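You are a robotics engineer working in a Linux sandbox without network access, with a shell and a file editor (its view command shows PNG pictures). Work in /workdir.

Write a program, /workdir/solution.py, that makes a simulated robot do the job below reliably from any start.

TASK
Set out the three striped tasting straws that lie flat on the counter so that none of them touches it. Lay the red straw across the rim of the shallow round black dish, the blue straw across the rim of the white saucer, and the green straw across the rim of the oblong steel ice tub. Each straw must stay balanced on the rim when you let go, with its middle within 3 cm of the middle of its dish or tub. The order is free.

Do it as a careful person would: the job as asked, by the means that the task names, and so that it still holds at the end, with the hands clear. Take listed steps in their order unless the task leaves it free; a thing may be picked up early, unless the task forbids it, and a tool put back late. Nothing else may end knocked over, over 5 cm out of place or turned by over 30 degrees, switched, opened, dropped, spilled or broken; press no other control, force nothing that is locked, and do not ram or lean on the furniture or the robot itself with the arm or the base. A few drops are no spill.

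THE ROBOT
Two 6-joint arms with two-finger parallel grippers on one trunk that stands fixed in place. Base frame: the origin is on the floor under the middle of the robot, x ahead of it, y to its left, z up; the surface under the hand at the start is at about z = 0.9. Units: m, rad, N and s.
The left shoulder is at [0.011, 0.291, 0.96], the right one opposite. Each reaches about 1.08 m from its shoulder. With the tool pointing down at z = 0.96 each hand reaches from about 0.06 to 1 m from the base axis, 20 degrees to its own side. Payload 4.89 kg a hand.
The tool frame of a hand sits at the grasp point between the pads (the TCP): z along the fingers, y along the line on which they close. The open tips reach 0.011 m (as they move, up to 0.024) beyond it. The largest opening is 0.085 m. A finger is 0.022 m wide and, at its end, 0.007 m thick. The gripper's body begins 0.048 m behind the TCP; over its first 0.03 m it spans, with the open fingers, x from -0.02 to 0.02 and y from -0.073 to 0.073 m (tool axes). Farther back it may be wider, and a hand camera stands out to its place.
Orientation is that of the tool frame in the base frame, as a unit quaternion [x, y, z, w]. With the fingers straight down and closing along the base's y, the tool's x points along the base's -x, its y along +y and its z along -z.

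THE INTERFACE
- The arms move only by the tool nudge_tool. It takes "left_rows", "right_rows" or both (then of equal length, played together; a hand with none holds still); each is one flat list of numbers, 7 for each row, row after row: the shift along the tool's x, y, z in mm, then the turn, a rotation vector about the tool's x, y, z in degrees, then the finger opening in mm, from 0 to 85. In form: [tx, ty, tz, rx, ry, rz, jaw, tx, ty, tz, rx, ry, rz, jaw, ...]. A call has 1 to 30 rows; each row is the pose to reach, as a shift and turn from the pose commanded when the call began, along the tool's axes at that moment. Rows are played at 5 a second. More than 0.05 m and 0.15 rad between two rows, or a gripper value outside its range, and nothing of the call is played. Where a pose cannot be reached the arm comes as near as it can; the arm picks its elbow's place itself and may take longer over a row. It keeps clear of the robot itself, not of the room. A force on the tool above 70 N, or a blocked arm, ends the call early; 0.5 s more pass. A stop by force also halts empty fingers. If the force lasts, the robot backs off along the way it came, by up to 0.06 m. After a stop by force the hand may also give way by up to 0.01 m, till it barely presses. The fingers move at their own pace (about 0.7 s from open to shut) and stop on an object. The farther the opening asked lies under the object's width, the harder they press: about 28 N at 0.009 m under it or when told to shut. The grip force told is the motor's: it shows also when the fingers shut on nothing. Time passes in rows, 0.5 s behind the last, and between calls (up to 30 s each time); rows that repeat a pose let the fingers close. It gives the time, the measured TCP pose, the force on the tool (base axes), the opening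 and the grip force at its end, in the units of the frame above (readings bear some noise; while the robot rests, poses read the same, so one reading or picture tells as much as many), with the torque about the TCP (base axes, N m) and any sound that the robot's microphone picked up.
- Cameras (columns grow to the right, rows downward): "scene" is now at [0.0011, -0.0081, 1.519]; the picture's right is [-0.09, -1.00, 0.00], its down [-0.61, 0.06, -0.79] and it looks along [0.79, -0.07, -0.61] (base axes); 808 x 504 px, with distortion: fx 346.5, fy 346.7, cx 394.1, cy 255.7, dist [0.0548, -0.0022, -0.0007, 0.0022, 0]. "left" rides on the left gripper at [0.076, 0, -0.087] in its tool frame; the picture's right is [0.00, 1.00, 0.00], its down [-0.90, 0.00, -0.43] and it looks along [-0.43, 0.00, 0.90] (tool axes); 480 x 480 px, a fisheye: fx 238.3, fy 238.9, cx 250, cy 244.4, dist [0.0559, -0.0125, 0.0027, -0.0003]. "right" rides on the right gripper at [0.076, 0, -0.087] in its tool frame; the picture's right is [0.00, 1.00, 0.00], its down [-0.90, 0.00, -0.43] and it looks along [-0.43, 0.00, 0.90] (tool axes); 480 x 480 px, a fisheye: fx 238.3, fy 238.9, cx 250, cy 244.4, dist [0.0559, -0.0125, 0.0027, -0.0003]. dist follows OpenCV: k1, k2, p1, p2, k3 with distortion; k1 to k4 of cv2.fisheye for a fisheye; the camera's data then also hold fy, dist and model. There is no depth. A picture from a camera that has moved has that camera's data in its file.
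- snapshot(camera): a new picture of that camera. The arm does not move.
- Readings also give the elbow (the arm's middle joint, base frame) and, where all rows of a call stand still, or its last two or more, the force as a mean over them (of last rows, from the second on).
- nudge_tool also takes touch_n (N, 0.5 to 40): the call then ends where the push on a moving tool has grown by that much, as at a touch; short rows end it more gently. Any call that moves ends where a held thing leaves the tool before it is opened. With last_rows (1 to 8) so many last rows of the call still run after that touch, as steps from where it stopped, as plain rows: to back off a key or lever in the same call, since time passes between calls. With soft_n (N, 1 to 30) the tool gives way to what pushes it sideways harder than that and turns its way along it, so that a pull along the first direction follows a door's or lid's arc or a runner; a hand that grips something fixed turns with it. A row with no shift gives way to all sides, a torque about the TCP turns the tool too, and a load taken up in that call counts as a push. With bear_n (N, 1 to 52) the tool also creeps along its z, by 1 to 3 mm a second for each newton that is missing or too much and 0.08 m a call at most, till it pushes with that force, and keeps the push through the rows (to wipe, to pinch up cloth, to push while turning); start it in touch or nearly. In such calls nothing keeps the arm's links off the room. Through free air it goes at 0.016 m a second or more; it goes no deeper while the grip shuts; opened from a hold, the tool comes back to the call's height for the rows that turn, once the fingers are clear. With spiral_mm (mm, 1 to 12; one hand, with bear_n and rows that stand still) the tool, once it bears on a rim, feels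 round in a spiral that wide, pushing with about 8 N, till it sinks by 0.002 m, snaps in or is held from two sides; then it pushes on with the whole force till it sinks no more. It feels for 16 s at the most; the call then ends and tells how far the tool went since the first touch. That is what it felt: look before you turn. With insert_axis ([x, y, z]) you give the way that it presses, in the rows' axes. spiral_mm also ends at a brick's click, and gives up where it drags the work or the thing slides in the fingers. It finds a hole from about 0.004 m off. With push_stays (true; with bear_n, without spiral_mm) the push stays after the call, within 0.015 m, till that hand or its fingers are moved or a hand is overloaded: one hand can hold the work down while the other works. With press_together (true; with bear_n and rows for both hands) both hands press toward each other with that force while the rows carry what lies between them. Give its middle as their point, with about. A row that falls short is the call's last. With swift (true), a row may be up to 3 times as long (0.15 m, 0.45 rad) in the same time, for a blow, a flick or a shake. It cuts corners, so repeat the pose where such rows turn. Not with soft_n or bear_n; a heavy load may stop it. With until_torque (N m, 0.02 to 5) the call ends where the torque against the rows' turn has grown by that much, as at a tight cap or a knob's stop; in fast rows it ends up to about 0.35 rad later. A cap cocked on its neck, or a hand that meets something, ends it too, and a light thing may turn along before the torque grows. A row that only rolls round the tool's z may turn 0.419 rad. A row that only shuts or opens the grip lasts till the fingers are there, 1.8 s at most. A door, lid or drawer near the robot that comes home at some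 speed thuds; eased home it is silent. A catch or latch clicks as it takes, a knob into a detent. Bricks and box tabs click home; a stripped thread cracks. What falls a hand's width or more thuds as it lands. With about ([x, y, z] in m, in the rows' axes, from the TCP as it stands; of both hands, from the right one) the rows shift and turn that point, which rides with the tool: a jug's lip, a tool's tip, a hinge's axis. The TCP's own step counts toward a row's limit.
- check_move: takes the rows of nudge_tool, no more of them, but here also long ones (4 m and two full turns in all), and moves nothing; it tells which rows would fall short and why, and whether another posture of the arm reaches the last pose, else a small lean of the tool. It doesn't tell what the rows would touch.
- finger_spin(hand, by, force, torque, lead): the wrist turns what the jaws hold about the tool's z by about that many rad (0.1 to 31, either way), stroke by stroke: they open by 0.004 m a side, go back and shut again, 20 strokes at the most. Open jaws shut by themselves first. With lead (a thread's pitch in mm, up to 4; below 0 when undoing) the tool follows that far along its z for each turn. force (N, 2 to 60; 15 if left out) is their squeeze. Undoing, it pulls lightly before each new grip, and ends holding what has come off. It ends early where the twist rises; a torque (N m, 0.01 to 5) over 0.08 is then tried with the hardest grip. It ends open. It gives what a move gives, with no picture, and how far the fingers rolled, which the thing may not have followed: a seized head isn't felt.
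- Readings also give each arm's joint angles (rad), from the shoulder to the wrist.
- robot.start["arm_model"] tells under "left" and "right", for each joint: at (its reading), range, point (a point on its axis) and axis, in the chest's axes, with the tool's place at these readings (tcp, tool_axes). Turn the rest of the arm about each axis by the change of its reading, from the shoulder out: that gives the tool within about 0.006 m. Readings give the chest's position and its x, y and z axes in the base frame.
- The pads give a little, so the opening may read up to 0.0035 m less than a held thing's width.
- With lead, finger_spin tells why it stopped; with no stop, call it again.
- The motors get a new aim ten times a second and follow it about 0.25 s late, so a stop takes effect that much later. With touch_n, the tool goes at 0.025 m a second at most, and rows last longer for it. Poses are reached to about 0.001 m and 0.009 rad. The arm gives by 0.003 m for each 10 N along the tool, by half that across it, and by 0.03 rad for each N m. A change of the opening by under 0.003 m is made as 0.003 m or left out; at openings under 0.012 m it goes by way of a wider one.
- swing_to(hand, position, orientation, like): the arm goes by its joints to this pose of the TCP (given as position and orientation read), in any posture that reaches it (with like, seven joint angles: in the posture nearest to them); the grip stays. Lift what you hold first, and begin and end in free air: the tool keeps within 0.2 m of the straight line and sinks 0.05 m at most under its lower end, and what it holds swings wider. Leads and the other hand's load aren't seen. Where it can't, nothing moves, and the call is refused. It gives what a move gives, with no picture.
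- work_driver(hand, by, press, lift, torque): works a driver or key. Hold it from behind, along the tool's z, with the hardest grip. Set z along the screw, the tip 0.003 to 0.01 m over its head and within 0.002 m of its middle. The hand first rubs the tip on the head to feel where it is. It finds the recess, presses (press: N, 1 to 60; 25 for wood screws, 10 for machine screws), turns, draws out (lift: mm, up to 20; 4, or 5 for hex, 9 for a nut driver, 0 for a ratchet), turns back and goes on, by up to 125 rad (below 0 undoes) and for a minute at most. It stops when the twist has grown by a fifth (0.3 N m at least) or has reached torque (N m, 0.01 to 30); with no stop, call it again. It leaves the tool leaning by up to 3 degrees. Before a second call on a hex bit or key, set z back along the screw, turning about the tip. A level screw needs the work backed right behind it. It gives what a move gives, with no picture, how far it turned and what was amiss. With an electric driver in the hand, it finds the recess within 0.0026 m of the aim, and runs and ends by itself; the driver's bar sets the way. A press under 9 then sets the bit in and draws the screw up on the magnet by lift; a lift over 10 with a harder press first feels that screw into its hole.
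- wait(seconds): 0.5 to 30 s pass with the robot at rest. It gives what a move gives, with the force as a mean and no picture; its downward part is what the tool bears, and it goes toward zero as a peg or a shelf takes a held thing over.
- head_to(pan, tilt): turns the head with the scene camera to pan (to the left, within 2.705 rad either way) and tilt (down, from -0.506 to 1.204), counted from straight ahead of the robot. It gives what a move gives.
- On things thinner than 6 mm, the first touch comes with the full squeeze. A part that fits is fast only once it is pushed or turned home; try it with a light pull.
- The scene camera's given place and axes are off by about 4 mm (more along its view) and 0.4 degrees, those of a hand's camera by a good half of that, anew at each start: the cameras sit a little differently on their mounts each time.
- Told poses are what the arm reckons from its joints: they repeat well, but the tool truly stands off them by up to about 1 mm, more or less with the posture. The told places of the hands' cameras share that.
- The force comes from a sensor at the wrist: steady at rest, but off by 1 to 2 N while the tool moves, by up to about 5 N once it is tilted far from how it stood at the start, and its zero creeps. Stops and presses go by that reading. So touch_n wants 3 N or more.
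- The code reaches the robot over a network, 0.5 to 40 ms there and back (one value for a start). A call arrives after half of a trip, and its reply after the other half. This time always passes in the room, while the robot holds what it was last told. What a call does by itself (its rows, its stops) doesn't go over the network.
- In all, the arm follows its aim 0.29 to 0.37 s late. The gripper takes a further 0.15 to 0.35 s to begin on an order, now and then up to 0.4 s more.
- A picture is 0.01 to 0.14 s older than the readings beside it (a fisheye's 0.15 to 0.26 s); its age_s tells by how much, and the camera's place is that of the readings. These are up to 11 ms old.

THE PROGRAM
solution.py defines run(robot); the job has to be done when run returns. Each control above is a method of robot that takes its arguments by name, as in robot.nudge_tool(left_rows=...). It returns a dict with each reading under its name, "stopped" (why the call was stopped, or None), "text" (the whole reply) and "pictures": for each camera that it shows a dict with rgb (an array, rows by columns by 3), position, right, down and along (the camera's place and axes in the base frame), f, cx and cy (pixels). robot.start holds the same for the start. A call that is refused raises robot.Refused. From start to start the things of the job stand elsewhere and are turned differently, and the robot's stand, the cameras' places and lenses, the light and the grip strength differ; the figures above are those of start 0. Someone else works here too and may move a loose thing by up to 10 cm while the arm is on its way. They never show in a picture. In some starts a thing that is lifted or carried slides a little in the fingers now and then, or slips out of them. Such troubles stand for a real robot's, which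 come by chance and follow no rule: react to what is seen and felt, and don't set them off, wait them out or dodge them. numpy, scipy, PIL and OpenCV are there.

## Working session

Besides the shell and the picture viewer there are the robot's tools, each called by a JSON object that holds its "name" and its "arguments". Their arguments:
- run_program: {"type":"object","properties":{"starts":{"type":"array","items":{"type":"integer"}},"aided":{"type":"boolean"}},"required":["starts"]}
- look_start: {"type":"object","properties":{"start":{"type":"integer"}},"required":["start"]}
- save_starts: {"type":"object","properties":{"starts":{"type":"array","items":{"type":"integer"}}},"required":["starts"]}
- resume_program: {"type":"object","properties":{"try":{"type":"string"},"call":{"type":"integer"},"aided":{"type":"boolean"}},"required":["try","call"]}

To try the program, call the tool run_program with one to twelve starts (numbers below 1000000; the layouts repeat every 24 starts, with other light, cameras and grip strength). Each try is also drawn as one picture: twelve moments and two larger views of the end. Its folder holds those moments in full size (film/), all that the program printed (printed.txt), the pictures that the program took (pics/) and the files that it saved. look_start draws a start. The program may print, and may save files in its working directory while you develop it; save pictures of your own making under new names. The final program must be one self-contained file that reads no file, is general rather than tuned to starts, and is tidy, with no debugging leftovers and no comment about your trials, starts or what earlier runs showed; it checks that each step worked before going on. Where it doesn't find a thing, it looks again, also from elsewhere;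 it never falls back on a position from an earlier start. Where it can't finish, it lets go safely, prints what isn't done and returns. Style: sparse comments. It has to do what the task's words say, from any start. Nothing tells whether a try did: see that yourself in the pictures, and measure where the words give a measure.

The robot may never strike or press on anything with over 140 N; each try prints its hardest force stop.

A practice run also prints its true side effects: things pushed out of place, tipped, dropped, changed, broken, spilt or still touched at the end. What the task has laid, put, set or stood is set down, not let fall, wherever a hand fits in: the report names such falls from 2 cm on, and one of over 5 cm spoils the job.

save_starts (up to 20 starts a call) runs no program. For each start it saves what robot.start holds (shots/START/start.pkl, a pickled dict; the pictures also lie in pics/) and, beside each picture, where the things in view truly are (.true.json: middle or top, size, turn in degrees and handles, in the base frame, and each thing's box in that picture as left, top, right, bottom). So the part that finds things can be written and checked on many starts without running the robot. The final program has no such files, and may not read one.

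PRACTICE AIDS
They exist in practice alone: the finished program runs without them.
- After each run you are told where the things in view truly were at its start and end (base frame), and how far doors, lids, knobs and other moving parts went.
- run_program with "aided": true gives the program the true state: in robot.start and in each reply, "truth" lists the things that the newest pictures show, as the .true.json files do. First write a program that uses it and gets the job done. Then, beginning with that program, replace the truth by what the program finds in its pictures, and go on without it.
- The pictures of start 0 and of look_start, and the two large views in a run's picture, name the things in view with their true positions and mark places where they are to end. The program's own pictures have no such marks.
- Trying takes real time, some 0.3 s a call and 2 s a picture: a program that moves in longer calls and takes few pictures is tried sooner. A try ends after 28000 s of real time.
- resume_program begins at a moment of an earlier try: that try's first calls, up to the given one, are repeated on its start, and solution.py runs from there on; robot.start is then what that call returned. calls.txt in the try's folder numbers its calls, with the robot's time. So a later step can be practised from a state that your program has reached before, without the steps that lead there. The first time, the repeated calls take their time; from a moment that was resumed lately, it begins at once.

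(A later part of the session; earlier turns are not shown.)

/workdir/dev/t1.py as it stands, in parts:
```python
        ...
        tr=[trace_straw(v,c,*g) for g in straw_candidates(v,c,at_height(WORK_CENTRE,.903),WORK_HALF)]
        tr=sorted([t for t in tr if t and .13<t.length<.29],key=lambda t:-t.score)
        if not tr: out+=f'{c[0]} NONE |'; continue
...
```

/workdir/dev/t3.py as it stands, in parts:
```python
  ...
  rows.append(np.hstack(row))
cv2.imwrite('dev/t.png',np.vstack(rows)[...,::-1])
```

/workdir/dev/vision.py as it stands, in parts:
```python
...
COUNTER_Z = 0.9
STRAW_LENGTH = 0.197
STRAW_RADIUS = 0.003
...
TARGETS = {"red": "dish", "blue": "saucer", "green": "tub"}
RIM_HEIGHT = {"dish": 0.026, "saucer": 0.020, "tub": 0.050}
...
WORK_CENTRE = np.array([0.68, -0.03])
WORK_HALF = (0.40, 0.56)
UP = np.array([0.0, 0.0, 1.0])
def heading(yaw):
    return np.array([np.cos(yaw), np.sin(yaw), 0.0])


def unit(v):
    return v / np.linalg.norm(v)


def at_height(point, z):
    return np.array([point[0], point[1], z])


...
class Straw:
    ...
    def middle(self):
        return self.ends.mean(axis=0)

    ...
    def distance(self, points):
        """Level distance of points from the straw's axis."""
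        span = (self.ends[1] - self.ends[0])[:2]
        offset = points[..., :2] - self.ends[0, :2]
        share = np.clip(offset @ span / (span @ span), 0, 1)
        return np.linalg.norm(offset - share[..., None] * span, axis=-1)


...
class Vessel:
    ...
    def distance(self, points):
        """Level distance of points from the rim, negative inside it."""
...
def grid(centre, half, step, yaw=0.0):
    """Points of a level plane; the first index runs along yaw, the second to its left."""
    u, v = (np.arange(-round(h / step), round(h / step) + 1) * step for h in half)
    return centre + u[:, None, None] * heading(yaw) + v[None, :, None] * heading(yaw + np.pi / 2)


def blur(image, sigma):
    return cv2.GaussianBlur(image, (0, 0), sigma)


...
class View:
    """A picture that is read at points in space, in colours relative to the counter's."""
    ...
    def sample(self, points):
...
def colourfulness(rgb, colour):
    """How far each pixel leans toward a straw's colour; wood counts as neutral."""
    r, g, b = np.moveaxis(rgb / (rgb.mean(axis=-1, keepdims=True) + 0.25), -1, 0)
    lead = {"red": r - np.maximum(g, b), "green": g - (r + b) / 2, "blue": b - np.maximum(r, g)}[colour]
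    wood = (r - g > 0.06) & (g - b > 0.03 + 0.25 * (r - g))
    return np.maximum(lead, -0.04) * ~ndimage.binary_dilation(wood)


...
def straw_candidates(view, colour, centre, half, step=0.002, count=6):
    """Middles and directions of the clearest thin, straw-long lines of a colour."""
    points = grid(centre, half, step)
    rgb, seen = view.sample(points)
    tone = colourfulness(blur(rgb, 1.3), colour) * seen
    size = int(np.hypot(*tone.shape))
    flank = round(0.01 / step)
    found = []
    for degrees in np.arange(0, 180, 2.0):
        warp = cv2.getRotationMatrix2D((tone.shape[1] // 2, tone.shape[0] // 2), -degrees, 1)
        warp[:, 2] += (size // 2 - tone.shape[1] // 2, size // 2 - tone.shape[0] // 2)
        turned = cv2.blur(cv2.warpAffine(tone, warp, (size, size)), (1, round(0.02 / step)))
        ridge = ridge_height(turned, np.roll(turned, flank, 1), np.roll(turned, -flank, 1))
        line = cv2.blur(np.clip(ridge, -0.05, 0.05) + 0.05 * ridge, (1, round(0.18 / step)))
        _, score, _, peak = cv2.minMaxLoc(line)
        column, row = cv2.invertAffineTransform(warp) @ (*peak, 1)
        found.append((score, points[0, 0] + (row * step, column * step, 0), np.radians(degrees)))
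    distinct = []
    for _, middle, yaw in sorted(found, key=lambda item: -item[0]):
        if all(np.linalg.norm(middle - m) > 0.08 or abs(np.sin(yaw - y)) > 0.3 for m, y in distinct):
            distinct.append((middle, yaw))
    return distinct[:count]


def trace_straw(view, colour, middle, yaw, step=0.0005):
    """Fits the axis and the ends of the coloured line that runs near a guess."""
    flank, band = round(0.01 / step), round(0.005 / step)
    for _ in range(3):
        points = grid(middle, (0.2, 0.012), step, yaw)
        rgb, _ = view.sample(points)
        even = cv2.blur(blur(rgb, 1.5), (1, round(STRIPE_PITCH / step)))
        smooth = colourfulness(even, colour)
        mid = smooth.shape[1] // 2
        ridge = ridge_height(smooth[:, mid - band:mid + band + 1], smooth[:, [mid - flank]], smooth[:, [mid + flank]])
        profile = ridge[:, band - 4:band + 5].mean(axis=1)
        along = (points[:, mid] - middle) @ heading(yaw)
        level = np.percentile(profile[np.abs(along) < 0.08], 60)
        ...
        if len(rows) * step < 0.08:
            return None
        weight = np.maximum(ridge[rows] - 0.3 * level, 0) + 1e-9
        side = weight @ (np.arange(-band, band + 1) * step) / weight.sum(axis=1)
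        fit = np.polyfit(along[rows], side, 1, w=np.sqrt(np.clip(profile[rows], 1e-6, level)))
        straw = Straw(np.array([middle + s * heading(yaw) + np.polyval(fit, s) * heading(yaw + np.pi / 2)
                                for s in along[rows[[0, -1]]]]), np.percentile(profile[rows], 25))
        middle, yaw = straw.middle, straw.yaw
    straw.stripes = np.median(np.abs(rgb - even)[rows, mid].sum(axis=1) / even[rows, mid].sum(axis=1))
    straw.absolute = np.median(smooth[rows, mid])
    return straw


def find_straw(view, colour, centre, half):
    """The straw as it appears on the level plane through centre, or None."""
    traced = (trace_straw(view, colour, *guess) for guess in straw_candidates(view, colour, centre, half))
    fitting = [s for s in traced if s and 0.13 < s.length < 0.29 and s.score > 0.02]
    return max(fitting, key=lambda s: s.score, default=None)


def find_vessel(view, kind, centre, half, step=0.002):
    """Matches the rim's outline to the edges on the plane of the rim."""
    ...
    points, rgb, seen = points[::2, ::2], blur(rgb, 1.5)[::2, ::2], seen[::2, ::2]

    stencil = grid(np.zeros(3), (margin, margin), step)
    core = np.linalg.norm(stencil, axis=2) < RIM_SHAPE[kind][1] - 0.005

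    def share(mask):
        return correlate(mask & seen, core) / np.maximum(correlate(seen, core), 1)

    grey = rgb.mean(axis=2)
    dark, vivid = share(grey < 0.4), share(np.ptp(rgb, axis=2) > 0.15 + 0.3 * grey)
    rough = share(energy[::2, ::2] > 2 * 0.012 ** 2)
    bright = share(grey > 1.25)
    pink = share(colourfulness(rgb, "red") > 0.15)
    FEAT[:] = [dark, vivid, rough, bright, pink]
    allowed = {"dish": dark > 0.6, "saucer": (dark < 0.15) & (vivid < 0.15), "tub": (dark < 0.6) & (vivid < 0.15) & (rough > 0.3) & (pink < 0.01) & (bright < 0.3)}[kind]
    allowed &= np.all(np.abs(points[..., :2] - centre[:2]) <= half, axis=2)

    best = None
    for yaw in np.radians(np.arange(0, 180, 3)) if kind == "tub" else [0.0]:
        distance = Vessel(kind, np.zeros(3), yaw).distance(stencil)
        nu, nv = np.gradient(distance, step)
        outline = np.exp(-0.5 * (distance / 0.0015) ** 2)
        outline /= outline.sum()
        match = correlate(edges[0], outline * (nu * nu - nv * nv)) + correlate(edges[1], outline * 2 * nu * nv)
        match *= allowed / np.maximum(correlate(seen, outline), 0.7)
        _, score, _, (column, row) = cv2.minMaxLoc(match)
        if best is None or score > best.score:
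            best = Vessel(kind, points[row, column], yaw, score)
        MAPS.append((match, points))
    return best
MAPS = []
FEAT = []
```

```bash
cd /workdir; cat > dev/t2.py <<'E'
import pickle
from vision import *
np.set_printoptions(precision=2,suppress=True,linewidth=160)
for s,c in ((4,[.548,-.149,.903]),(16,[.554,-.063,.903]),(12,[.547,-.08,.903])):
    d=pickle.load(open(f'shots/{s}/start.pkl','rb'))
    v=View(d['pictures']['scene'])
    rgb,seen=v.sample(grid(np.array(c),(.024,.08),.003))
    m=rgb.mean(1); print(m.T); print(colourfulness(m[None],'red'))
E
python3 dev/t2.py
```

```text
[[1.07 1.03 0.99 0.96 0.94 1.   1.21 1.2  0.97 0.91 0.91 0.92 0.93 0.95 0.96 0.97 0.98]
 [1.04 0.99 0.94 0.91 0.86 0.86 1.03 1.   0.8  0.8  0.84 0.86 0.89 0.91 0.92 0.94 0.94]
 [1.03 0.98 0.93 0.9  0.86 0.88 1.07 1.04 0.8  0.77 0.8  0.83 0.85 0.87 0.89 0.9  0.91]]
[[0.03 0.03 0.03 0.04 0.07 0.1  0.1  0.12 0.15 0.1  0.07 0.05 0.04 0.04 0.03 0.03 0.03]]
[[0.92 0.92 0.92 0.92 0.91 0.85 0.81 0.79 0.77 0.98 1.25 1.02 0.74 0.75 0.75 0.77 0.8 ]
 [0.91 0.91 0.91 0.91 0.89 0.84 0.78 0.74 0.68 0.82 1.05 0.83 0.6  0.68 0.72 0.75 0.79]
 [0.91 0.91 0.91 0.91 0.9  0.84 0.78 0.74 0.68 0.86 1.13 0.86 0.58 0.66 0.69 0.72 0.76]]
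[[0.01 0.01 0.01 0.01 0.01 0.02 0.02 0.04 0.09 0.11 0.08 0.14 0.15 0.07 0.03 0.02 0.02]]
[[0.78 0.8  0.8  0.78 0.73 0.69 0.68 0.65 0.77 0.99 0.88 0.72 0.74 0.75 0.77 0.79 0.82]
 [0.77 0.78 0.78 0.76 0.7  0.66 0.63 0.58 0.64 0.87 0.75 0.61 0.69 0.73 0.75 0.77 0.8 ]
 [0.77 0.77 0.78 0.75 0.69 0.65 0.63 0.57 0.66 0.91 0.76 0.59 0.67 0.71 0.73 0.75 0.78]]
[[0.01 0.02 0.02 0.02 0.03 0.03 0.05 0.09 0.12 0.07 0.11 0.12 0.05 0.03 0.02 0.02 0.01]]
```

```bash
cd /workdir; python3 - <<'E'
s=open('dev/vision.py').read()
s=s.replace("wood = (r - g > 0.06) & (g - b > 0.03 + 0.25 * (r - g))","wood = (r - g > 0.1) & (g - b > 0.07 + 0.2 * (r - g))")
s=s.replace('"red": r - np.maximum(g, b),','"red": r - g - np.abs(g - b) / 2,')
s=s.replace("flank = round(0.01 / step)","flank = round(0.012 / step)").replace("flank, band = round(0.01 / step)","flank, band = round(0.012 / step)").replace("(0.2, 0.012)","(0.2, 0.014)")
s=s.replace('''    size = int(np.hypot(*tone.shape))
''','''    grey = rgb.mean(axis=2)
    layers = np.dstack([tone, grey / (blur(grey, 2) + 0.15)])
    size = int(np.hypot(*tone.shape))
''')
s=s.replace('''        turned = cv2.blur(cv2.warpAffine(tone, warp, (size, size)), (1, round(0.02 / step)))
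''','''        turned, shade = cv2.split(cv2.warpAffine(layers, warp, (size, size)))
        turned, stripes = (cv2.blur(layer, (1, round(0.018 / step))) for layer in (turned, np.abs(shade - np.roll(shade, 2, 0))))
''')
s=s.replace("line = cv2.blur(np.clip(ridge, -0.05, 0.05) + 0.05 * ridge,","ridge = np.minimum(ridge, 0.4 * stripes - 0.015)\n        line = cv2.blur(np.clip(ridge, -0.05, 0.05) + 0.05 * ridge,")
open('dev/vision.py','w').write(s)
s=open('dev/t1.py').read()
s=s.replace("if t and .13<t.length<.29]","if t and .13<t.length<.29 and t.stripes>.06]")
open('dev/t1.py','w').write(s)
E
python3 dev/t1.py s
```

```text
 0 r0   7,  8 L198 0.054 s0.20/0.021 s0.17|b1   5,  5 L200 0.151 s0.22/-0.006 s0.07|g2   8, 10 L200 0.046 s0.23/0.000 s0.00|
 1 r0  -1, -3 L196 0.142 s0.28/0.000 s0.00|b1   0, -5 L199 0.145 s0.25/0.011 s0.12|g2   1, -5 L198 0.064 s0.26/0.021 s0.09|
 2 r0  -6,  5 L196 0.127 s0.24/0.000 s0.00|b1  -7,  5 L201 0.158 s0.22/0.000 s0.00|g2  -7,  4 L198 0.071 s0.22/0.000 s0.00|
 3 r0  -2, -6 L197 0.112 s0.21/0.000 s0.00|b1  -5, -6 L199 0.128 s0.18/0.000 s0.00|g2  -3, -7 L195 0.047 s0.20/0.000 s0.00|
 4 r0  -3,  2 L197 0.082 s0.15/0.000 s0.00|b1  -4,  4 L200 0.102 s0.12/0.000 s0.00|g2  -1,  5 L198 0.034 s0.13/0.000 s0.00|
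 5 r0   6, -1 L197 0.089 s0.18/0.000 s0.00|b1   5, -1 L198 0.133 s0.18/0.000 s0.00|g2   5, -2 L195 0.048 s0.17/0.000 s0.00|
 6 r0  -5, -0 L195 0.075 s0.16/0.000 s0.00|b1  -8, -1 L200 0.111 s0.12/0.000 s0.00|g2  -6,  1 L194 0.027 s0.13/0.013 s0.22|
 7 r0   4,  1 L196 0.086 s0.18/0.000 s0.00|b1   2,  1 L198 0.142 s0.16/0.000 s0.00|g2   2,  1 L196 0.041 s0.17/0.000 s0.00|
 8 r0   2,  3 L196 0.081 s0.16/0.022 s0.10|b1  -0,  2 L199 0.100 s0.14/0.000 s0.00|g2   0,  2 L196 0.041 s0.16/0.000 s0.00|
 9 r0   0, -1 L194 0.144 s0.31/0.000 s0.00|b1  -2, -3 L196 0.136 s0.25/0.000 s0.00|g2  -1, -2 L198 0.061 s0.28/0.000 s0.00|
10 r0   8,  2 L199 0.069 s0.14/0.000 s0.00|b1   5,  3 L200 0.126 s0.14/0.000 s0.00|g2   7,  0 L201 0.028 s0.12/0.000 s0.00|
11 r0   8,  0 L199 0.115 s0.28/0.000 s0.00|b1   6,  1 L201 0.161 s0.25/0.000 s0.00|g2  10, -2 L198 0.050 s0.25/0.000 s0.00|
12 r2 -87,333 L134 0.019 s0.28/0.009 s0.14|b1   3, -1 L200 0.124 s0.22/0.021 s0.13|g2   7, -1 L197 0.032 s0.11/0.000 s0.00|
13 r0  -0,  1 L198 0.092 s0.23/0.000 s0.00|b1  -1,  3 L199 0.135 s0.20/0.000 s0.00|g2  -2,  1 L198 0.057 s0.20/0.000 s0.00|
14 r0   0, -1 L194 0.100 s0.25/0.011 s0.17|b1  -3, -1 L197 0.129 s0.19/0.000 s0.00|g2  -3,  2 L194 0.043 s0.19/0.000 s0.00|
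15 r0   4,  6 L199 0.110 s0.25/0.000 s0.00|b1   1,-27 L134 0.117 s0.16/0.000 s0.00|g2   3,  5 L197 0.048 s0.24/0.000 s0.00|
16 r0   8,  3 L196 0.084 s0.30/0.000 s0.00|b1   6,  3 L201 0.157 s0.26/0.000 s0.00|g2  12,  8 L195 0.027 s0.19/0.000 s0.00|
17 r0  -5, -3 L197 0.066 s0.20/0.012 s0.09|b1  -6, -3 L199 0.152 s0.16/0.000 s0.00|g2  -5, -2 L197 0.046 s0.20/0.000 s0.00|
18 r0   5,  7 L197 0.074 s0.15/0.015 s0.14|b1   2,  8 L200 0.140 s0.14/0.008 s0.25|g2   2,  8 L197 0.053 s0.16/0.000 s0.00|
19 r0   3, -4 L196 0.061 s0.15/0.000 s0.00|b1   3, -4 L200 0.137 s0.13/0.000 s0.00|g2   2, -3 L196 0.030 s0.12/0.000 s0.00|
```

```bash
cd /workdir; python3 - <<'E'
s=open('dev/vision.py').read()
s=s.replace("        MAPS.append((match, points))\n","").replace("MAPS = []\n","").replace("FEAT = []\n","").replace("    FEAT[:] = [dark, vivid, rough, bright, pink]\n","")
s=s.replace("    return best\n","    return best if best.score > 0.35 else None\n").replace("(rough > 0.3)","(rough > 0.5)")
s=s.replace('''    straw.stripes = np.median(np.abs(rgb - even)[rows, mid].sum(axis=1) / even[rows, mid].sum(axis=1))
    straw.absolute = np.median(smooth[rows, mid])
    return straw
''','''    stripes = np.median(np.abs(rgb - even)[rows, mid].sum(axis=1) / (even[rows, mid].sum(axis=1) + 0.1))
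    return straw if stripes > 0.06 and straw.score > 0.02 else None
''').replace(" and s.score > 0.02]","]")
open('dev/vision.py','w').write(s)
E
cat > dev/control.py <<'E'


def onto_plane(view, straw, point, normal):
    """Moves a straw's apparent ends along their lines of sight onto a plane."""
    rays = straw.ends - view.eye
    return Straw(view.eye + rays * ((point - view.eye) @ normal / (rays @ normal))[:, None], straw.score)


def finger_offset(view):
    """Where, along the tool's y, the middle between the fingers appears."""
    position, turn = view.tool
    step = 0.0002
    z, y = np.meshgrid(np.arange(0.002, 0.022, 0.001), np.arange(-150, 151) * step, indexing="ij")
    rgb, _ = view.sample(position + np.dstack([np.full_like(y, 0.011), y, z]) @ turn.as_matrix().T)
    slope = np.gradient(blur(np.minimum(rgb.mean(axis=2), 0.7), 1.5), axis=1)
    reach, shifts = np.arange(25, 110), np.arange(-30, 31)
    mirror = [-np.sum(slope[:, 150 + s + reach] * slope[:, 150 + s - reach]) for s in shifts]
    return shifts[np.argmax(mirror)] * step


# ---------------------------------------------------------------- moving

FINGER_TIP = 0.0245
CAMERA_OUT = 0.076
OPEN_MM = 14.0
# Shutting the fingers fully would crush a paper straw.
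GRIP_MM = 4.0
USUAL_YAW = -np.pi / 2
MID_YAW = np.radians(-110)


class Setback(Exception):
    """A step did not work."""


def orientation(yaw, pitch=0.0, lean=0.0):
    """Fingers down, the tool's x along yaw and rising by pitch, leaning about that axis."""
    return Rotation.from_euler("ZYX", [yaw, -pitch, np.pi + lean])


def wrist_yaw(yaw):
    """Of the two headings of a line, the one that suits the right wrist."""
    return (yaw - MID_YAW + np.pi / 2) % np.pi + MID_YAW - np.pi / 2


class Hand:
    """One arm, steered by the point between its fingertips."""

    def __init__(self, robot, side):
        self.robot, self.side, self.reading = robot, side, robot.start
        self.jaw = min(85.0, 1000 * self.read("grip_width"))
        self.offsets = []

    def read(self, name):
        return self.reading[f"{self.side}_{name}"]

    @property
    def position(self):
        return np.array(self.read("position"))

    @property
    def turn(self):
        return Rotation.from_quat(self.read("orientation"))

    @property
    def tip(self):
        return self.position + self.turn.apply([0, 0, FINGER_TIP])

    @property
    def push(self):
        return self.read("contact_force")[2]

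    @property
    def holding(self):
        return self.jaw == GRIP_MM and self.read("grip_width") > 0.0046 and self.read("grasp_force") > 1.5

    def row(self, tip, turn):
        back = self.turn.inv()
        shift = back.apply(tip - turn.apply([0, 0, FINGER_TIP]) - self.position)
        return np.concatenate([1000 * shift, (back * turn).as_rotvec(degrees=True)])

    def play(self, rows, **options):
        flat = [float(value) for row in rows for value in (*row, self.jaw)]
        self.reading = self.robot.nudge_tool(**{f"{self.side}_rows": flat}, **options)
        return self.reading["stopped"]

    def rest(self, rows=3):
        self.play(np.zeros((rows, 6)))

    def set_jaw(self, opening):
        self.jaw = opening
        self.rest(5)

    def shift(self, offset, step, settle=0, **options):
        """A short straight move; tells whether it was stopped."""
        count = int(np.clip(np.ceil(np.linalg.norm(offset) / step), 1, 30 - settle))
        shares = np.minimum(np.arange(1, count + settle + 1) / count, 1)
        return self.play(np.outer(shares, self.row(self.tip + offset, self.turn)), **options)

    def move(self, tip, turn, step=0.03, tolerance=0.004):
        if (self.turn.inv() * turn).magnitude() > 2.4:
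            self.move((self.tip + tip) / 2, orientation(MID_YAW), step, 0.05)
        held = self.holding
        for _ in range(4):
            row = self.row(tip, turn)
            count = int(max(np.linalg.norm(row[:3]) / (1000 * step), np.linalg.norm(row[3:]) / 7)) + 1
            stopped = self.play(np.outer(np.minimum(np.arange(1, count + 3) / count, 1)[:30], row))
            if held and not self.holding:
                raise Setback("the straw slipped out of the fingers")
            miss = np.linalg.norm(self.tip - tip) + 0.1 * (self.turn.inv() * turn).magnitude()
            if stopped or miss < tolerance:
                break
        if miss > tolerance + 0.003:
            raise Setback(f"the {self.side} hand did not get there ({stopped or 'out of reach'})")

    def reaches(self, tip, turn):
        outward = unit(at_height(tip - self.robot.start["arm_model"][self.side]["point"][0], 0))
        row = [float(value) for value in (*self.row(tip + 0.015 * outward, turn), self.jaw)]
        return "fall short" not in self.robot.check_move(**{f"{self.side}_rows": row})["text"]

    def upright(self, tip, yaw, pitch=0.0):
        """The least leaning orientation in which the hand reaches a point, or None."""
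        outward = tip - self.robot.start["arm_model"][self.side]["point"][0]
        for lean in np.radians([0, 7, 14, 21, 28]) * np.sign(outward @ heading(yaw + np.pi / 2)):
            if self.reaches(tip, orientation(yaw, pitch, lean)):
                return orientation(yaw, pitch, lean)
        return None

    def rise(self, z):
        if self.tip[2] < z - 0.005:
            self.shift((z - self.tip[2]) * UP, 0.015)

    def look(self):
        picture = self.robot.snapshot(camera=self.side)["pictures"][self.side]
        tool = (self.position, self.turn)
        if self.jaw == OPEN_MM:
            self.offsets.append(finger_offset(View(picture, tool)))
        return View(picture, tool, -np.median(self.offsets or [0]))


# ---------------------------------------------------------------- the job

class Job:
    def __init__(self, robot):
        self.robot = robot
        self.hand = Hand(robot, "right")
        self.straws, self.vessels = {}, {}

    def prepare(self):
        Hand(self.robot, "left").move(np.array([0.36, 0.68, COUNTER_Z + 0.28]), orientation(np.pi), 0.045, 0.05)
        self.hand.reading = self.robot.head_to(pan=-0.04, tilt=0.75)
        self.hand.set_jaw(OPEN_MM)

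    def stand_back(self):
        self.hand.rise(COUNTER_Z + 0.09)
        self.hand.move(np.array([0.42, -0.45, COUNTER_Z + 0.22]), orientation(USUAL_YAW), 0.045, 0.05)

    def overview(self):
        self.stand_back()
        view = View(self.robot.snapshot(camera="scene")["pictures"]["scene"])
        for colour, kind in TARGETS.items():
            self.straws[colour] = find_straw(view, colour, at_height(WORK_CENTRE, COUNTER_Z + STRAW_RADIUS), WORK_HALF)
            self.vessels[kind] = find_vessel(view, kind, WORK_CENTRE, WORK_HALF)
        LOG("overview", self.straws, self.vessels)

    def look_from(self, spot, height, yaw=USUAL_YAW):
        """A picture with the hand's camera over a spot, or as near to that as the arm gets."""
        tip, turn = at_height(spot, COUNTER_Z + height) - CAMERA_OUT * heading(yaw), orientation(yaw)
        inward = unit(at_height(self.robot.start["arm_model"]["right"]["point"][0] - tip, 0))
        for _ in range(12):
            if self.hand.reaches(tip, turn):
                break
            tip = tip + 0.03 * inward
        self.hand.rise(COUNTER_Z + 0.09)
        self.hand.move(tip, turn, 0.04, 0.02)
        return self.hand.look()

    def vantage_points(self, hint):
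        spots = [WORK_CENTRE + (x, y) for x in (-0.12, 0.12) for y in (-0.25, 0, 0.25)]
        if hint is None:
            return spots
        return [hint.middle[:2]] + sorted(spots, key=lambda spot: np.linalg.norm(spot - hint.middle[:2]))

    def search_straw(self, colour):
        for spot in self.vantage_points(self.straws.get(colour)):
            straw = find_straw(self.look_from(spot, 0.2), colour, at_height(spot, COUNTER_Z + 0.015), (0.3, 0.3))
            LOG("search", colour, straw)
            if straw:
                return straw
        raise Setback(f"the {colour} straw is not to be seen")

    def search_vessel(self, kind):
        for spot in self.vantage_points(self.vessels.get(kind)):
            vessel = find_vessel(self.look_from(spot, 0.14), kind, spot, (0.16, 0.16))
            LOG("search", kind, vessel)
            if vessel:
                return vessel
        raise Setback(f"the {kind} is not to be seen")

    def measure_straw(self, colour):
        """The straw in space, from two pictures, and the one of them taken from above."""
        straw = self.straws.get(colour)
        for _ in range(4):
            straw = straw or self.search_straw(colour)
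            yaw = wrist_yaw(straw.yaw)
            above = self.look_from(straw.middle, np.clip(straw.middle[2] - COUNTER_Z, 0, 0.05) + 0.115, yaw)
            first = find_straw(above, colour, straw.middle, (0.22, 0.22))
            LOG("first", colour, first)
            if not first or np.linalg.norm(first.middle - straw.middle) > 0.03 or abs(first.axis @ heading(yaw)) < 0.9:
                straw = first
                continue
            aside = self.look_from(above.eye - 0.08 * heading(yaw + np.pi / 2), self.hand.tip[2] - COUNTER_Z, yaw)
            second = find_straw(aside, colour, first.middle, (0.22, 0.22))
            LOG("second", colour, second)
            if second:
                solid = onto_plane(above, first, aside.eye, np.cross(*(second.ends - aside.eye)))
                check = onto_plane(aside, second, above.eye, np.cross(*(first.ends - above.eye)))
                LOG("solid", colour, solid, check)
                if (abs(solid.length - STRAW_LENGTH) < 0.025 and np.linalg.norm(solid.middle - check.middle) < 0.02
                        and solid.ends[:, 2].min() > COUNTER_Z - 0.012):
                    self.straws[colour] = solid
                    return solid, above
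            straw = second
        self.straws[colour] = None
        raise Setback(f"the {colour} straw could not be measured")

    def inspect(self, colour):
        """Tells whether a straw lies level across the middle of its rim."""
        straw, view = self.measure_straw(colour)
        kind = TARGETS[colour]
        if np.abs(straw.ends[:, 2] - COUNTER_Z - RIM_HEIGHT[kind] - STRAW_RADIUS).max() > 0.011:
            return False
        vessel = find_vessel(view, kind, straw.middle, (0.1, 0.1))
        LOG("inspect", kind, vessel)
        if not vessel:
            return False
        self.vessels[kind] = vessel
        return np.linalg.norm((straw.middle - vessel.middle)[:2]) < 0.02 and vessel.distance(straw.ends).min() > 0.005

    def choose_grip(self, straw, others):
        """Offsets along and across the straw that leave the fingers the most room."""
        along, across = heading(wrist_yaw(straw.yaw)), heading(wrist_yaw(straw.yaw) + np.pi / 2)
        gap = OPEN_MM / 2000
        fingers = np.array([u * along + side * v * across
                            for u in np.linspace(-0.011, 0.011, 7) for side in (-1, 1) for v in (gap, gap + 0.004, gap + 0.008)])

        def merit(offset):
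            points = straw.middle + offset[0] * along + offset[1] * across + fingers
            room = [gap - STRAW_RADIUS - abs(offset[1])]
            room += [np.abs(other.distance(points)).min() - STRAW_RADIUS for other in others]
            return min(room) - 0.03 * abs(offset[0])

        return max(((u, v) for u in np.linspace(-0.03, 0.03, 13) for v in np.linspace(-0.003, 0.003, 13)), key=merit)

    def pick(self, colour):
        """Grips the measured straw; gives the height of its axis over the fingertips."""
        hand, straw = self.hand, self.straws[colour]
        flat = straw.ends[:, 2].max() < COUNTER_Z + 0.011 and np.ptp(straw.ends[:, 2]) < 0.005
        if flat:
            straw.ends[:, 2] = COUNTER_Z + STRAW_RADIUS
        yaw = wrist_yaw(straw.yaw)
        axis = straw.axis * np.sign(straw.axis @ heading(yaw))
        across, pitch = heading(yaw + np.pi / 2), np.arcsin(axis[2])
        turn = hand.upright(straw.middle + 0.03 * UP, yaw, pitch)
        if turn is None:
            raise Setback(f"the {colour} straw is out of reach")
        hand.move(at_height(straw.middle, max(straw.middle[2] + 0.03, COUNTER_Z + 0.06)), turn)
        hand.move(straw.middle + 0.025 * UP, turn, 0.015)

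        view = hand.look()
        seen = trace_straw(view, colour, straw.middle, yaw)
        seen = seen and onto_plane(view, seen, straw.middle, np.cross(axis, across))
        LOG("hover", colour, seen, flat, hand.offsets)
        if not seen or np.linalg.norm(seen.ends[1] - straw.middle - axis * straw.length / 2) > 0.012:
            raise Setback(f"the {colour} straw has moved")
        straw = Straw(np.array([seen.ends[1] - STRAW_LENGTH * seen.axis, seen.ends[1]]))
        others = [find_straw(view, c, straw.middle, (0.2, 0.2)) for c in TARGETS if c != colour]
        u, v = self.choose_grip(straw, [thing for thing in (*others, *self.vessels.values()) if thing])
        LOG("grip", u, v, others)
        spot = straw.middle + u * straw.axis + v * across
        turn = Rotation.from_rotvec(np.cross(axis, straw.axis)) * turn
        hand.move(spot + 0.008 * UP, turn, 0.01, 0.001)

        touched = hand.shift(-0.014 * UP, 0.0008, touch_n=3)
        LOG("touch", touched, hand.tip, hand.push, spot)
        if touched and hand.tip[2] > spot[2] + (0.0005 if flat else 0.003):
            raise Setback(f"the fingers did not get round the {colour} straw")
        surface = hand.tip[2]
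        if touched:
            hand.shift((0.0003 + 0.0003 * max(hand.push, 0)) * UP, 0.002, settle=1)
        hand.set_jaw(GRIP_MM)
        LOG("gripped", hand.tip, hand.push, hand.read("grip_width"), hand.read("grasp_force"))
        if not hand.holding or hand.read("grip_width") > 0.008:
            hand.set_jaw(OPEN_MM)
            raise Setback(f"the grip on the {colour} straw failed")
        seat = (surface + STRAW_RADIUS if flat and touched else spot[2]) - hand.tip[2]
        hand.shift(0.012 * UP, 0.003, settle=2)
        self.held_offset(colour, seat)
        return seat

    def held_offset(self, colour, seat):
        """How far the held straw's middle lies from the fingers along the tool's x, and the picture."""
        hand = self.hand
        if not hand.holding:
            raise Setback("the straw slipped out of the fingers")
        view, axis = hand.look(), hand.turn.apply([1, 0, 0])
        grip = hand.tip - hand.turn.apply([0, 0, seat])
        seen = trace_straw(view, colour, grip + 0.03 * axis, np.arctan2(axis[1], axis[0]))
        if not seen:
            raise Setback(f"the {colour} straw does not show in the fingers")
        seen = onto_plane(view, seen, grip, hand.turn.apply([0, 0, 1]))
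        LOG("held", (seen.ends - grip) @ axis, hand.read("grip_width"), hand.read("grasp_force"))
        return (seen.ends[1] - grip) @ axis - STRAW_LENGTH / 2, view

    def choose_lay(self, vessel, z):
        if vessel.kind == "tub":
            yaws = sorted((wrist_yaw(vessel.yaw + np.radians(90 + d)) for d in range(-30, 31, 10)), key=lambda y: abs(y - USUAL_YAW))
        else:
            yaws = USUAL_YAW + np.radians([0, 15, -15, 30, -30, 45, -45])
        for yaw in yaws:
            turn = self.hand.upright(at_height(vessel.middle, z), yaw)
            if turn is not None:
                return yaw, turn
        raise Setback(f"the {vessel.kind} is out of reach")

    def lay(self, colour, seat):
        hand, kind = self.hand, TARGETS[colour]
        carry_z = COUNTER_Z + 0.075
        hand.rise(carry_z)
        vessel, offset = self.vessels.get(kind), 0.0
        for _ in range(5):
            vessel = self.vessels[kind] = vessel or self.search_vessel(kind)
            yaw, turn = self.choose_lay(vessel, COUNTER_Z + 0.09)
            hand.move(at_height(vessel.middle, carry_z), turn, 0.02)
            offset, view = self.held_offset(colour, seat)
            expected, vessel = vessel, find_vessel(view, kind, vessel.middle, (0.13, 0.13))
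            LOG("over", kind, vessel)
            if vessel and np.linalg.norm(vessel.middle - expected.middle) < 0.025 and abs(np.sin(vessel.yaw - expected.yaw)) < 0.15:
                break
        else:
            raise Setback(f"the {kind} could not be located")
        self.vessels[kind] = vessel
        goal = vessel.middle + STRAW_RADIUS * UP - offset * heading(yaw) + turn.apply([0, 0, seat])
        hand.move(at_height(goal, carry_z - 0.005), turn, 0.01)
        hand.move(goal + 0.004 * UP, turn, 0.005)
        free = hand.push
        for _ in range(8):
            hand.shift(-0.001 * UP, 0.002, settle=3)
            LOG("down", hand.tip[2] - goal[2], hand.push - free)
            if hand.push - free > 1.0:
                break
        else:
            raise Setback(f"the rim of the {kind} was not felt")
        hand.set_jaw(OPEN_MM)
        hand.shift(turn.apply([0, 0, -0.012]), 0.002)

    def run(self):
        self.prepare()
        self.overview()
        for colour in ("blue", "red", "green"):
            for _ in range(5):
                try:
                    if self.inspect(colour):
                        print(colour, "done")
                        break
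                    self.lay(colour, self.pick(colour))
                except Setback as setback:
                    print("SETBACK", setback)
                    if self.hand.holding:
                        return
                    self.hand.rise(COUNTER_Z + 0.09)
                    self.hand.set_jaw(OPEN_MM)
                    self.overview()
        self.overview()


def run(robot):
    Job(robot).run()
E
cat > dev/debug.py <<'E'


import pickle as _pickle
np.set_printoptions(precision=4, suppress=True, linewidth=200)
_T = {"truth": [], "time": 0, "n": 0, "calls": 0, "last": {}}
_F = open("log.txt", "w")
_NAMES = {"dish": "rimming dish", "saucer": "saucer", "tub": "ice tub"}
def _err(p, name):
    c = [np.array(t["centre"]) for t in _T["truth"] if t["name"] == name]
    if not c: return ""
    e = min((p - q for q in c), key=np.linalg.norm) * 1000
    return " e(%.0f %.0f%s)" % (e[0], e[1], " %.0f" % e[2] if "straw" in name else "")
def _fmt(x):
    if isinstance(x, Straw):
        return "S[%.3f %.3f %.4f y%.1f dz%.1f L%.0f s%.2f%s]" % (*x.middle, np.degrees(x.yaw), 1000 * (x.ends[1, 2] - x.ends[0, 2]), 1000 * x.length, x.score, _err(x.middle, "paper straw"))
    if isinstance(x, Vessel):
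        return "V[%.3f %.3f y%.0f s%.2f%s]" % (*x.middle[:2], np.degrees(x.yaw), x.score, _err(x.middle, _NAMES[x.kind]))
    if isinstance(x, dict): return " ".join(f"{k}:{_fmt(v)}" for k, v in x.items())
    if isinstance(x, (list, tuple)): return "(" + " ".join(_fmt(v) for v in x) + ")"
    if isinstance(x, (float, np.floating)): return "%.4f" % x
    return str(x)
def LOG(*a):
    _F.write("%.0f c%d p%d " % (_T["time"], _T["calls"], _T["n"]) + " ".join(_fmt(x) for x in a) + "\n"); _F.flush()
_print = print
def print(*a):
    LOG("PRINT", *a); _print(*a)
class _Spy:
    def __init__(s, r): s.r = r; s.start = r.start; s.Refused = r.Refused; s.last = r.start; s.see(r.start)
    def see(s, out):
        if not out.get("truth"): return
        _T["truth"] = out["truth"]
        for t in out["truth"]:
            if t["name"] in _NAMES.values():
                o = _T["last"].get(t["name"])
                if o is not None and np.linalg.norm(np.subtract(o["centre"], t["centre"])) > 0.0025: LOG("MOVED", t["name"], o["centre"], o["yaw"], t["centre"], t["yaw"], s.last["right_position"])
                _T["last"][t["name"]] = t
    def __getattr__(s, name):
        def call(**kw):
            out = getattr(s.r, name)(**kw)
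            _T["calls"] += 1
            if "time" in out: s.last = out; _T["time"] = out["time"]
            if out.get("stopped") and "touch_n" not in kw: LOG("STOPPED", out["stopped"], out.get("right_position"))
            for line in out["text"].split("\n"):
                if "sound" in line or "heard" in line: LOG("SOUND", line)
            s.see(out)
            if name == "snapshot":
                _T["n"] += 1
                p = dict(out["pictures"][kw["camera"]]); p["rgb"] = cv2.imencode(".png", np.asarray(p["rgb"], np.uint8))[1]
                _pickle.dump(dict(cam=kw["camera"], pic=p, truth=out.get("truth"), read={k: v for k, v in s.last.items() if k.startswith("right")}), open("s%03d.pkl" % _T["n"], "wb"))
                if s.last["right_grip_width"] < 0.008 and out.get("truth"):
                    R = Rotation.from_quat(s.last["right_orientation"]); P = np.array(s.last["right_position"])
                    c = [t for t in out["truth"] if t["name"] == "paper straw"]
                    if c:
                        t = min(c, key=lambda t: np.linalg.norm(t["centre"] - P))
                        LOG("INHAND", np.round(R.inv().apply(t["centre"] - P) * 1000, 1), t.get("foot_top_z"), t.get("yaw"), t.get("tilt"))
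            return out
        return call
_run = run
def run(robot):
    _run(_Spy(robot))
E
cat > dev/build.sh <<'E'
#!/bin/bash
cd /workdir
if [ "$1" = final ]; then cat dev/vision.py dev/control.py | grep -v '^ *LOG(' > solution.py
else cat dev/vision.py dev/control.py dev/debug.py > solution.py; fi
cat dev/vision.py dev/control.py | grep -v '^ *LOG(' > dev/sol.py
python3 -m py_compile solution.py dev/sol.py
E
chmod +x dev/build.sh; dev/build.sh; df -h /workdir | tail -1
```

```text
/dev/vda        252G  1.5G   80G   2% /
```

{"name": "run_program", "arguments": {"starts": [9,1], "aided": true}}

```text
start 9: the program ran to its end; ended at 129 s after 93 calls; force stops 0; side effects: glass of straws straw9 is still touched; picture: runs/004_start9/film.png
truly, at the start (base frame, m): paper straw middle [0.484, -0.156, 0.903], turned -90.0 degrees; rimming dish middle [0.775, -0.099, 0.913], turned 81.0 degrees; paper straw middle [0.556, -0.248, 0.903], turned -90.0 degrees; saucer middle [0.886, -0.316, 0.91], turned -18.0 degrees; paper straw middle [0.574, -0.205, 0.903], turned -90.0 degrees; ice tub middle [0.578, 0.159, 0.925], turned 1.0 degrees; ice cube middle [0.535, 0.138, 0.917], turned 1.0 degrees; ice cube middle [0.578, 0.139, 0.917], turned 12.0 degrees; ice cube middle [0.534, 0.178, 0.917], turned 9.0 degrees; ice cube middle [0.578, 0.179, 0.917], turned 5.0 degrees; ice cube middle [0.622, 0.14, 0.917], turned -13.0 degrees; ice cube middle [0.621, 0.18, 0.917], turned -11.0 degrees; sugar sachet middle [0.72, 0.165, 0.939]; sweetener sachet middle [0.728, 0.165, 0.94]; sugar sachet middle [0.719, 0.212, 0.936]; sugar sachet middle [0.727, 0.212, 0.936]
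truly, at the end (base frame, m): paper straw middle [0.775, -0.208, 0.925], turned -90.0 degrees; rimming dish middle [0.775, -0.099, 0.913], turned 81.0 degrees; paper straw middle [0.884, -0.318, 0.923], turned -90.0 degrees; saucer middle [0.886, -0.316, 0.91], turned -18.0 degrees; paper straw middle [0.574, -0.205, 0.903], turned -90.0 degrees; ice tub middle [0.578, 0.159, 0.925], turned 1.0 degrees; top counter drawer middle [0.647, -0.131, 0.761], slid to 0.0 (shut 0.0, open 0.4); stemless glass middle [0.566, 0.77, 0.959], turned -43.0 degrees; sponge middle [0.61, -0.5, 0.916]; kitchen scale middle [0.85, -0.56, 0.909], turned -90.0 degrees; sweetener sachet middle [0.793, 0.165, 0.949]; stemless glass middle [0.638, 0.687, 0.959], turned -168.0 degrees; sugar sachet middle [0.802, 0.165, 0.951]; sweetener sachet middle [0.728, 0.165, 0.94]; sugar sachet middle [0.72, 0.165, 0.939]; ice cube middle [0.622, 0.14, 0.917], turned -13.0 degrees
truly, parts that move: kitchen scale tare button slides from 0 (shut) to 2 (open) mm: -0 at the start, -0 to -0 on the way, -0 at the end; top counter drawer slides from 0 (shut) to 400 (open) mm: 0 at the start, 0 to 0 on the way, 0 at the end
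blue done
SETBACK the rim of the dish was not felt

start 1: the program ran to its end; ended at 220 s after 199 calls; force stops 0; side effects: none; picture: runs/004_start1/film.png
truly, at the start (base frame, m): paper straw middle [0.531, 0.027, 0.903], turned -90.0 degrees; rimming dish middle [0.799, 0.013, 0.913], turned 173.0 degrees; paper straw middle [0.676, -0.253, 0.903], turned -90.0 degrees; saucer middle [0.933, -0.22, 0.91], turned 82.0 degrees; paper straw middle [0.638, -0.234, 0.903], turned -90.0 degrees; ice tub middle [0.582, 0.233, 0.925], turned -162.0 degrees; ice cube middle [0.546, 0.2, 0.917], turned -174.0 degrees; ice cube middle [0.588, 0.214, 0.917], turned -159.0 degrees; ice cube middle [0.534, 0.238, 0.917], turned -176.0 degrees; ice cube middle [0.576, 0.252, 0.917], turned -151.0 degrees; ice cube middle [0.63, 0.228, 0.917], turned -154.0 degrees; ice cube middle [0.618, 0.266, 0.917], turned -162.0 degrees; sponge middle [0.66, -0.45, 0.916]; sugar sachet middle [0.77, 0.215, 0.939]; sweetener sachet middle [0.778, 0.215, 0.94]; sugar sachet middle [0.769, 0.262, 0.936]
truly, at the end (base frame, m): paper straw middle [0.799, 0.009, 0.929], turned -90.0 degrees; rimming dish middle [0.799, 0.013, 0.913], turned 173.0 degrees; paper straw middle [0.934, -0.219, 0.923], turned -90.0 degrees; saucer middle [0.933, -0.22, 0.91], turned 82.0 degrees; paper straw middle [0.583, 0.226, 0.953], turned -92.0 degrees; ice tub middle [0.582, 0.233, 0.925], turned -162.0 degrees; sponge middle [0.66, -0.45, 0.916]; coaster middle [0.65, -0.63, 0.909], turned -70.0 degrees; coaster middle [0.65, -0.63, 0.903], turned -90.0 degrees; stemless glass middle [0.616, 0.82, 0.959], turned -43.0 degrees; stemless glass middle [0.688, 0.737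, 0.959], turned -168.0 degrees; stemless glass middle [0.692, 0.652, 0.959], turned 67.0 degrees; stemless glass middle [0.69, 0.56, 0.959], turned -58.0 degrees; highball glass middle [0.66, -0.77, 0.983], turned 161.0 degrees; stemless glass middle [0.7, 0.832, 0.959], turned 4.0 degrees
truly, parts that move: kitchen scale tare button slides from 0 (shut) to 2 (open) mm: -0 at the start, -0 to -0 on the way, -0 at the end; top counter drawer slides from 0 (shut) to 400 (open) mm: 0 at the start, 0 to 0 on the way, 0 at the end
blue done
red done
SETBACK the green straw could not be measured
green done
```

```bash
cd /workdir; grep -v ' down ' runs/004_start9/log.txt | cut -c1-200 | sed 's/stopped in row.*as asked//' ; echo; grep -A30 'red done' runs/004_start1/log.txt | grep -v ' down ' | cut -c1-200 | tail -22
```

```text
11 c5 p1 overview red:S[0.483 -0.157 0.9030 y89.1 dz0.0 L192 s0.14 e(-1 -1 0)] blue:S[0.552 -0.249 0.9030 y89.4 dz0.0 L195 s0.13 e(-4 -1 0)] green:S[0.571 -0.206 0.9030 y89.0 dz0.0 L194 s0.06 e(-3 -1 
21 c8 p2 first blue S[0.556 -0.246 0.9030 y90.1 dz0.0 L195 s0.14 e(-0 2 0)]
23 c11 p3 second blue S[0.555 -0.246 0.9030 y89.9 dz0.0 L195 s0.16 e(-1 2 0)]
23 c11 p3 solid blue S[0.556 -0.246 0.9002 y90.1 dz1.9 L197 s0.14 e(-0 2 -3)] S[0.556 -0.246 0.9002 y90.1 dz1.9 L197 s0.16 e(-0 2 -3)]
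27 c15 p4 hover blue S[0.555 -0.246 0.9030 y-89.9 dz0.0 L195 s0.13 e(-1 2 0)] True (0.0000 -0.0004 -0.0004)
27 c15 p4 grip 0.0000 0.0000 (None None)
36 c20 p4 touch ; the commanded pose now lies on the row's line, as far along as the tool got [ 0.5547 -0.2453  0.8
40 c22 p4 gripped [ 0.5547 -0.2453  0.8999] 0.6000 0.0055 6.3000
41 c24 p5 INHAND [ 2.9  0.2 21.1] (0.9130 0.9190) -89.0000 1
41 c24 p5 held [0.0092 0.0991] 0.0055 5.9000
48 c28 p6 INHAND [ 2.7 -0.4 21.9] (0.9740 0.9820) -90.0000 1
48 c28 p6 held [0.009  0.0995] 0.0055 6.2000
48 c28 p6 over saucer V[0.886 -0.316 y0 s0.85 e(0 -0)]
69 c42 p7 first blue None
71 c45 p8 search blue None
73 c48 p9 search blue None
76 c51 p10 search blue None
79 c54 p11 search blue S[0.886 -0.316 0.9150 y89.9 dz0.0 L203 s0.12 e(2 2 -8)]
81 c58 p12 first blue S[0.884 -0.316 0.9150 y90.0 dz0.0 L205 s0.12 e(0 2 -8)]
83 c61 p13 second blue S[0.886 -0.315 0.9150 y89.9 dz0.0 L205 s0.13 e(2 3 -8)]
83 c61 p13 solid blue S[0.884 -0.316 0.9207 y90.1 dz1.1 L199 s0.12 e(-0 2 -2)] S[0.884 -0.316 0.9207 y90.1 dz1.1 L199 s0.13 e(-0 2 -2)]
83 c61 p13 inspect saucer V[0.886 -0.314 y0 s0.83 e(-0 2)]
83 c61 p13 PRINT blue done
86 c64 p14 first red S[0.484 -0.154 0.9030 y90.0 dz0.0 L194 s0.14 e(0 2 0)]
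88 c67 p15 second red S[0.483 -0.154 0.9030 y89.8 dz0.0 L196 s0.17 e(-1 2 0)]
88 c67 p15 solid red S[0.484 -0.154 0.9005 y90.0 dz1.5 L196 s0.14 e(0 2 -2)] S[0.484 -0.154 0.9005 y90.0 dz1.5 L198 s0.17 e(0 2 -2)]
92 c71 p16 hover red S[0.484 -0.154 0.9030 y-90.2 dz0.0 L195 s0.17 e(0 2 0)] True (0.0000 -0.0004 -0.0004 -0.0004 -0.0004 -0.0002 -0.0002 -0.0004 -0.0002 -0.0006 -0.0002 -0.0004 -0.0004)
92 c71 p16 grip 0.0000 0.0000 (None S[0.572 -0.203 0.9030 y89.9 dz0.0 L195 s0.09 e(-2 2 0)])
100 c75 p16 touch ; the commanded pose now lies on the row's line, as far along as the tool got [ 0.485 -0.153  0.9
103 c77 p16 gripped [ 0.485  -0.1532  0.9   ] 0.2000 0.0055 6.3000
105 c79 p17 INHAND [ 2.8  0.6 21.4] (0.9120 0.9180) -90.0000 0
105 c79 p17 held [-0.0972  0.0977] 0.0055 5.7000
111 c83 p18 INHAND [ 3.   0.2 21.4] (0.9740 0.9820) -90.0000 1
111 c83 p18 held [-0.0983 -0.0066] 0.0055 5.7000
111 c83 p18 over dish V[0.776 -0.100 y0 s0.88 e(1 -1)]
129 c93 p18 PRINT SETBACK the rim of the dish was not felt

130 c109 p22 hover green S[0.639 -0.235 0.9030 y-90.0 dz0.0 L194 s0.09 e(1 -1 0)] True (0.0004 0.0004 0.0004 0.0004 0.0004 0.0006 0.0002 0.0002 0.0004 0.0004 0.0004 0.0004 0.0004 0.0006 0.0002 0.0004 
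130 c109 p22 grip 0.0000 0.0000 (None None)
136 c111 p22 touch stopped in row 18 (right hand): the force on the tool changed by as much as was asked; the commanded pose now lies on the row's line, as far along as the tool got [ 0.6385 -0.2325  
139 c113 p22 gripped [ 0.6384 -0.2327  0.9009] 0.3000 0.0057 6.1000
141 c115 p23 INHAND [ 1.3 -0.5 22.5] (0.9110 0.9170) -90.0000 3
141 c115 p23 held [0.009 0.099] 0.0057 6.2000
149 c119 p24 INHAND [ 1.2  0.5 22.4] (0.9730 0.9800) -92.0000 3
149 c119 p24 held [-0.0955  0.0985] 0.0057 6.1000
149 c119 p24 over tub V[0.584 0.228 y18 s0.68 e(2 -5)]
167 c132 p25 first green None
169 c135 p26 search green None
171 c138 p27 search green None
174 c141 p28 search green None
177 c144 p29 search green None
180 c150 p30 search green None
183 c156 p31 search green S[0.593 0.202 0.9150 y88.4 dz0.0 L151 s0.08 e(10 -24 -38)]
185 c161 p32 first green S[0.588 0.208 0.9150 y88.0 dz0.0 L167 s0.08 e(5 -18 -38)]
187 c164 p33 second green S[0.602 0.195 0.9150 y88.5 dz0.0 L143 s0.08 e(19 -31 -38)]
187 c164 p33 solid green S[0.583 0.200 0.9494 y87.8 dz-3.5 L142 s0.08 e(0 -26 -4)] S[0.583 0.190 0.9496 y87.8 dz-3.0 L121 s0.08 e(-0 -36 -3)]
189 c169 p34 first green S[0.586 0.200 0.9150 y88.2 dz0.0 L148 s0.09 e(3 -26 -38)]
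191 c172 p35 second green S[0.601 0.198 0.9150 y88.7 dz0.0 L145 s0.08 e(18 -28 -38)]
191 c172 p35 solid green S[0.582 0.192 0.9504 y88.2 dz-2.2 L125 s0.09 e(-1 -34 -3)] S[0.582 0.190 0.9505 y88.2 dz-2.1 L122 s0.08 e(-1 -36 -3)]
```

```bash
cd /workdir; cat > dev/data.py <<'E'
import pickle,glob,cv2,numpy as np
from sol import *
def load(f):
    d=pickle.load(open(f,'rb')); p=d['pic']; p['rgb']=cv2.imdecode(p['rgb'],1)
    r=d['read']; tool=(np.array(r['right_position']),Rotation.from_quat(r['right_orientation'])) if d['cam']=='right' else None
    return View(p,tool),d
def tstraws(d): return [t for t in d['truth'] or [] if t['name']=='paper straw']
E
cat > dev/t4.py <<'E'
from data import *
cols=[]
for f,c in [('004_start1/s032',(.583,.226)),('004_start1/s033',(.583,.226)),('004_start1/s031',(.583,.226)),('004_start1/s023',(.638,-.234)),('004_start1/s024',(.583,.226)),('004_start9/s002',(.556,-.248)),('004_start9/s004',(.556,-.248)),('004_start9/s006',(.886,-.316)),('004_start9/s018',(.775,-.1)),('004_start9/s012',(.886,-.316))]:
    v,d=load(f'runs/{f}.pkl'); t=min(tstraws(d),key=lambda t:np.hypot(*np.subtract(t['centre'][:2],c)))
    rgb,seen=v.sample(grid(np.array(t['centre']),(.13,.02),.0004,np.radians(t['yaw'])))
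    im=np.clip(rgb*130,0,255); im[~seen,2]+=30
    tone=np.clip(colourfulness(blur(rgb,1),'green' if 'start1' in f else 'red' if '018' in f else 'blue')*500,0,255)
    cols+=[im,np.dstack([tone]*3)[:,25:-25]]
cv2.imwrite('dev/t.png',np.hstack(cols)[::-1,:,::-1].clip(0,255).astype(np.uint8))
E
python3 dev/t4.py
```

```text
(no output)
```

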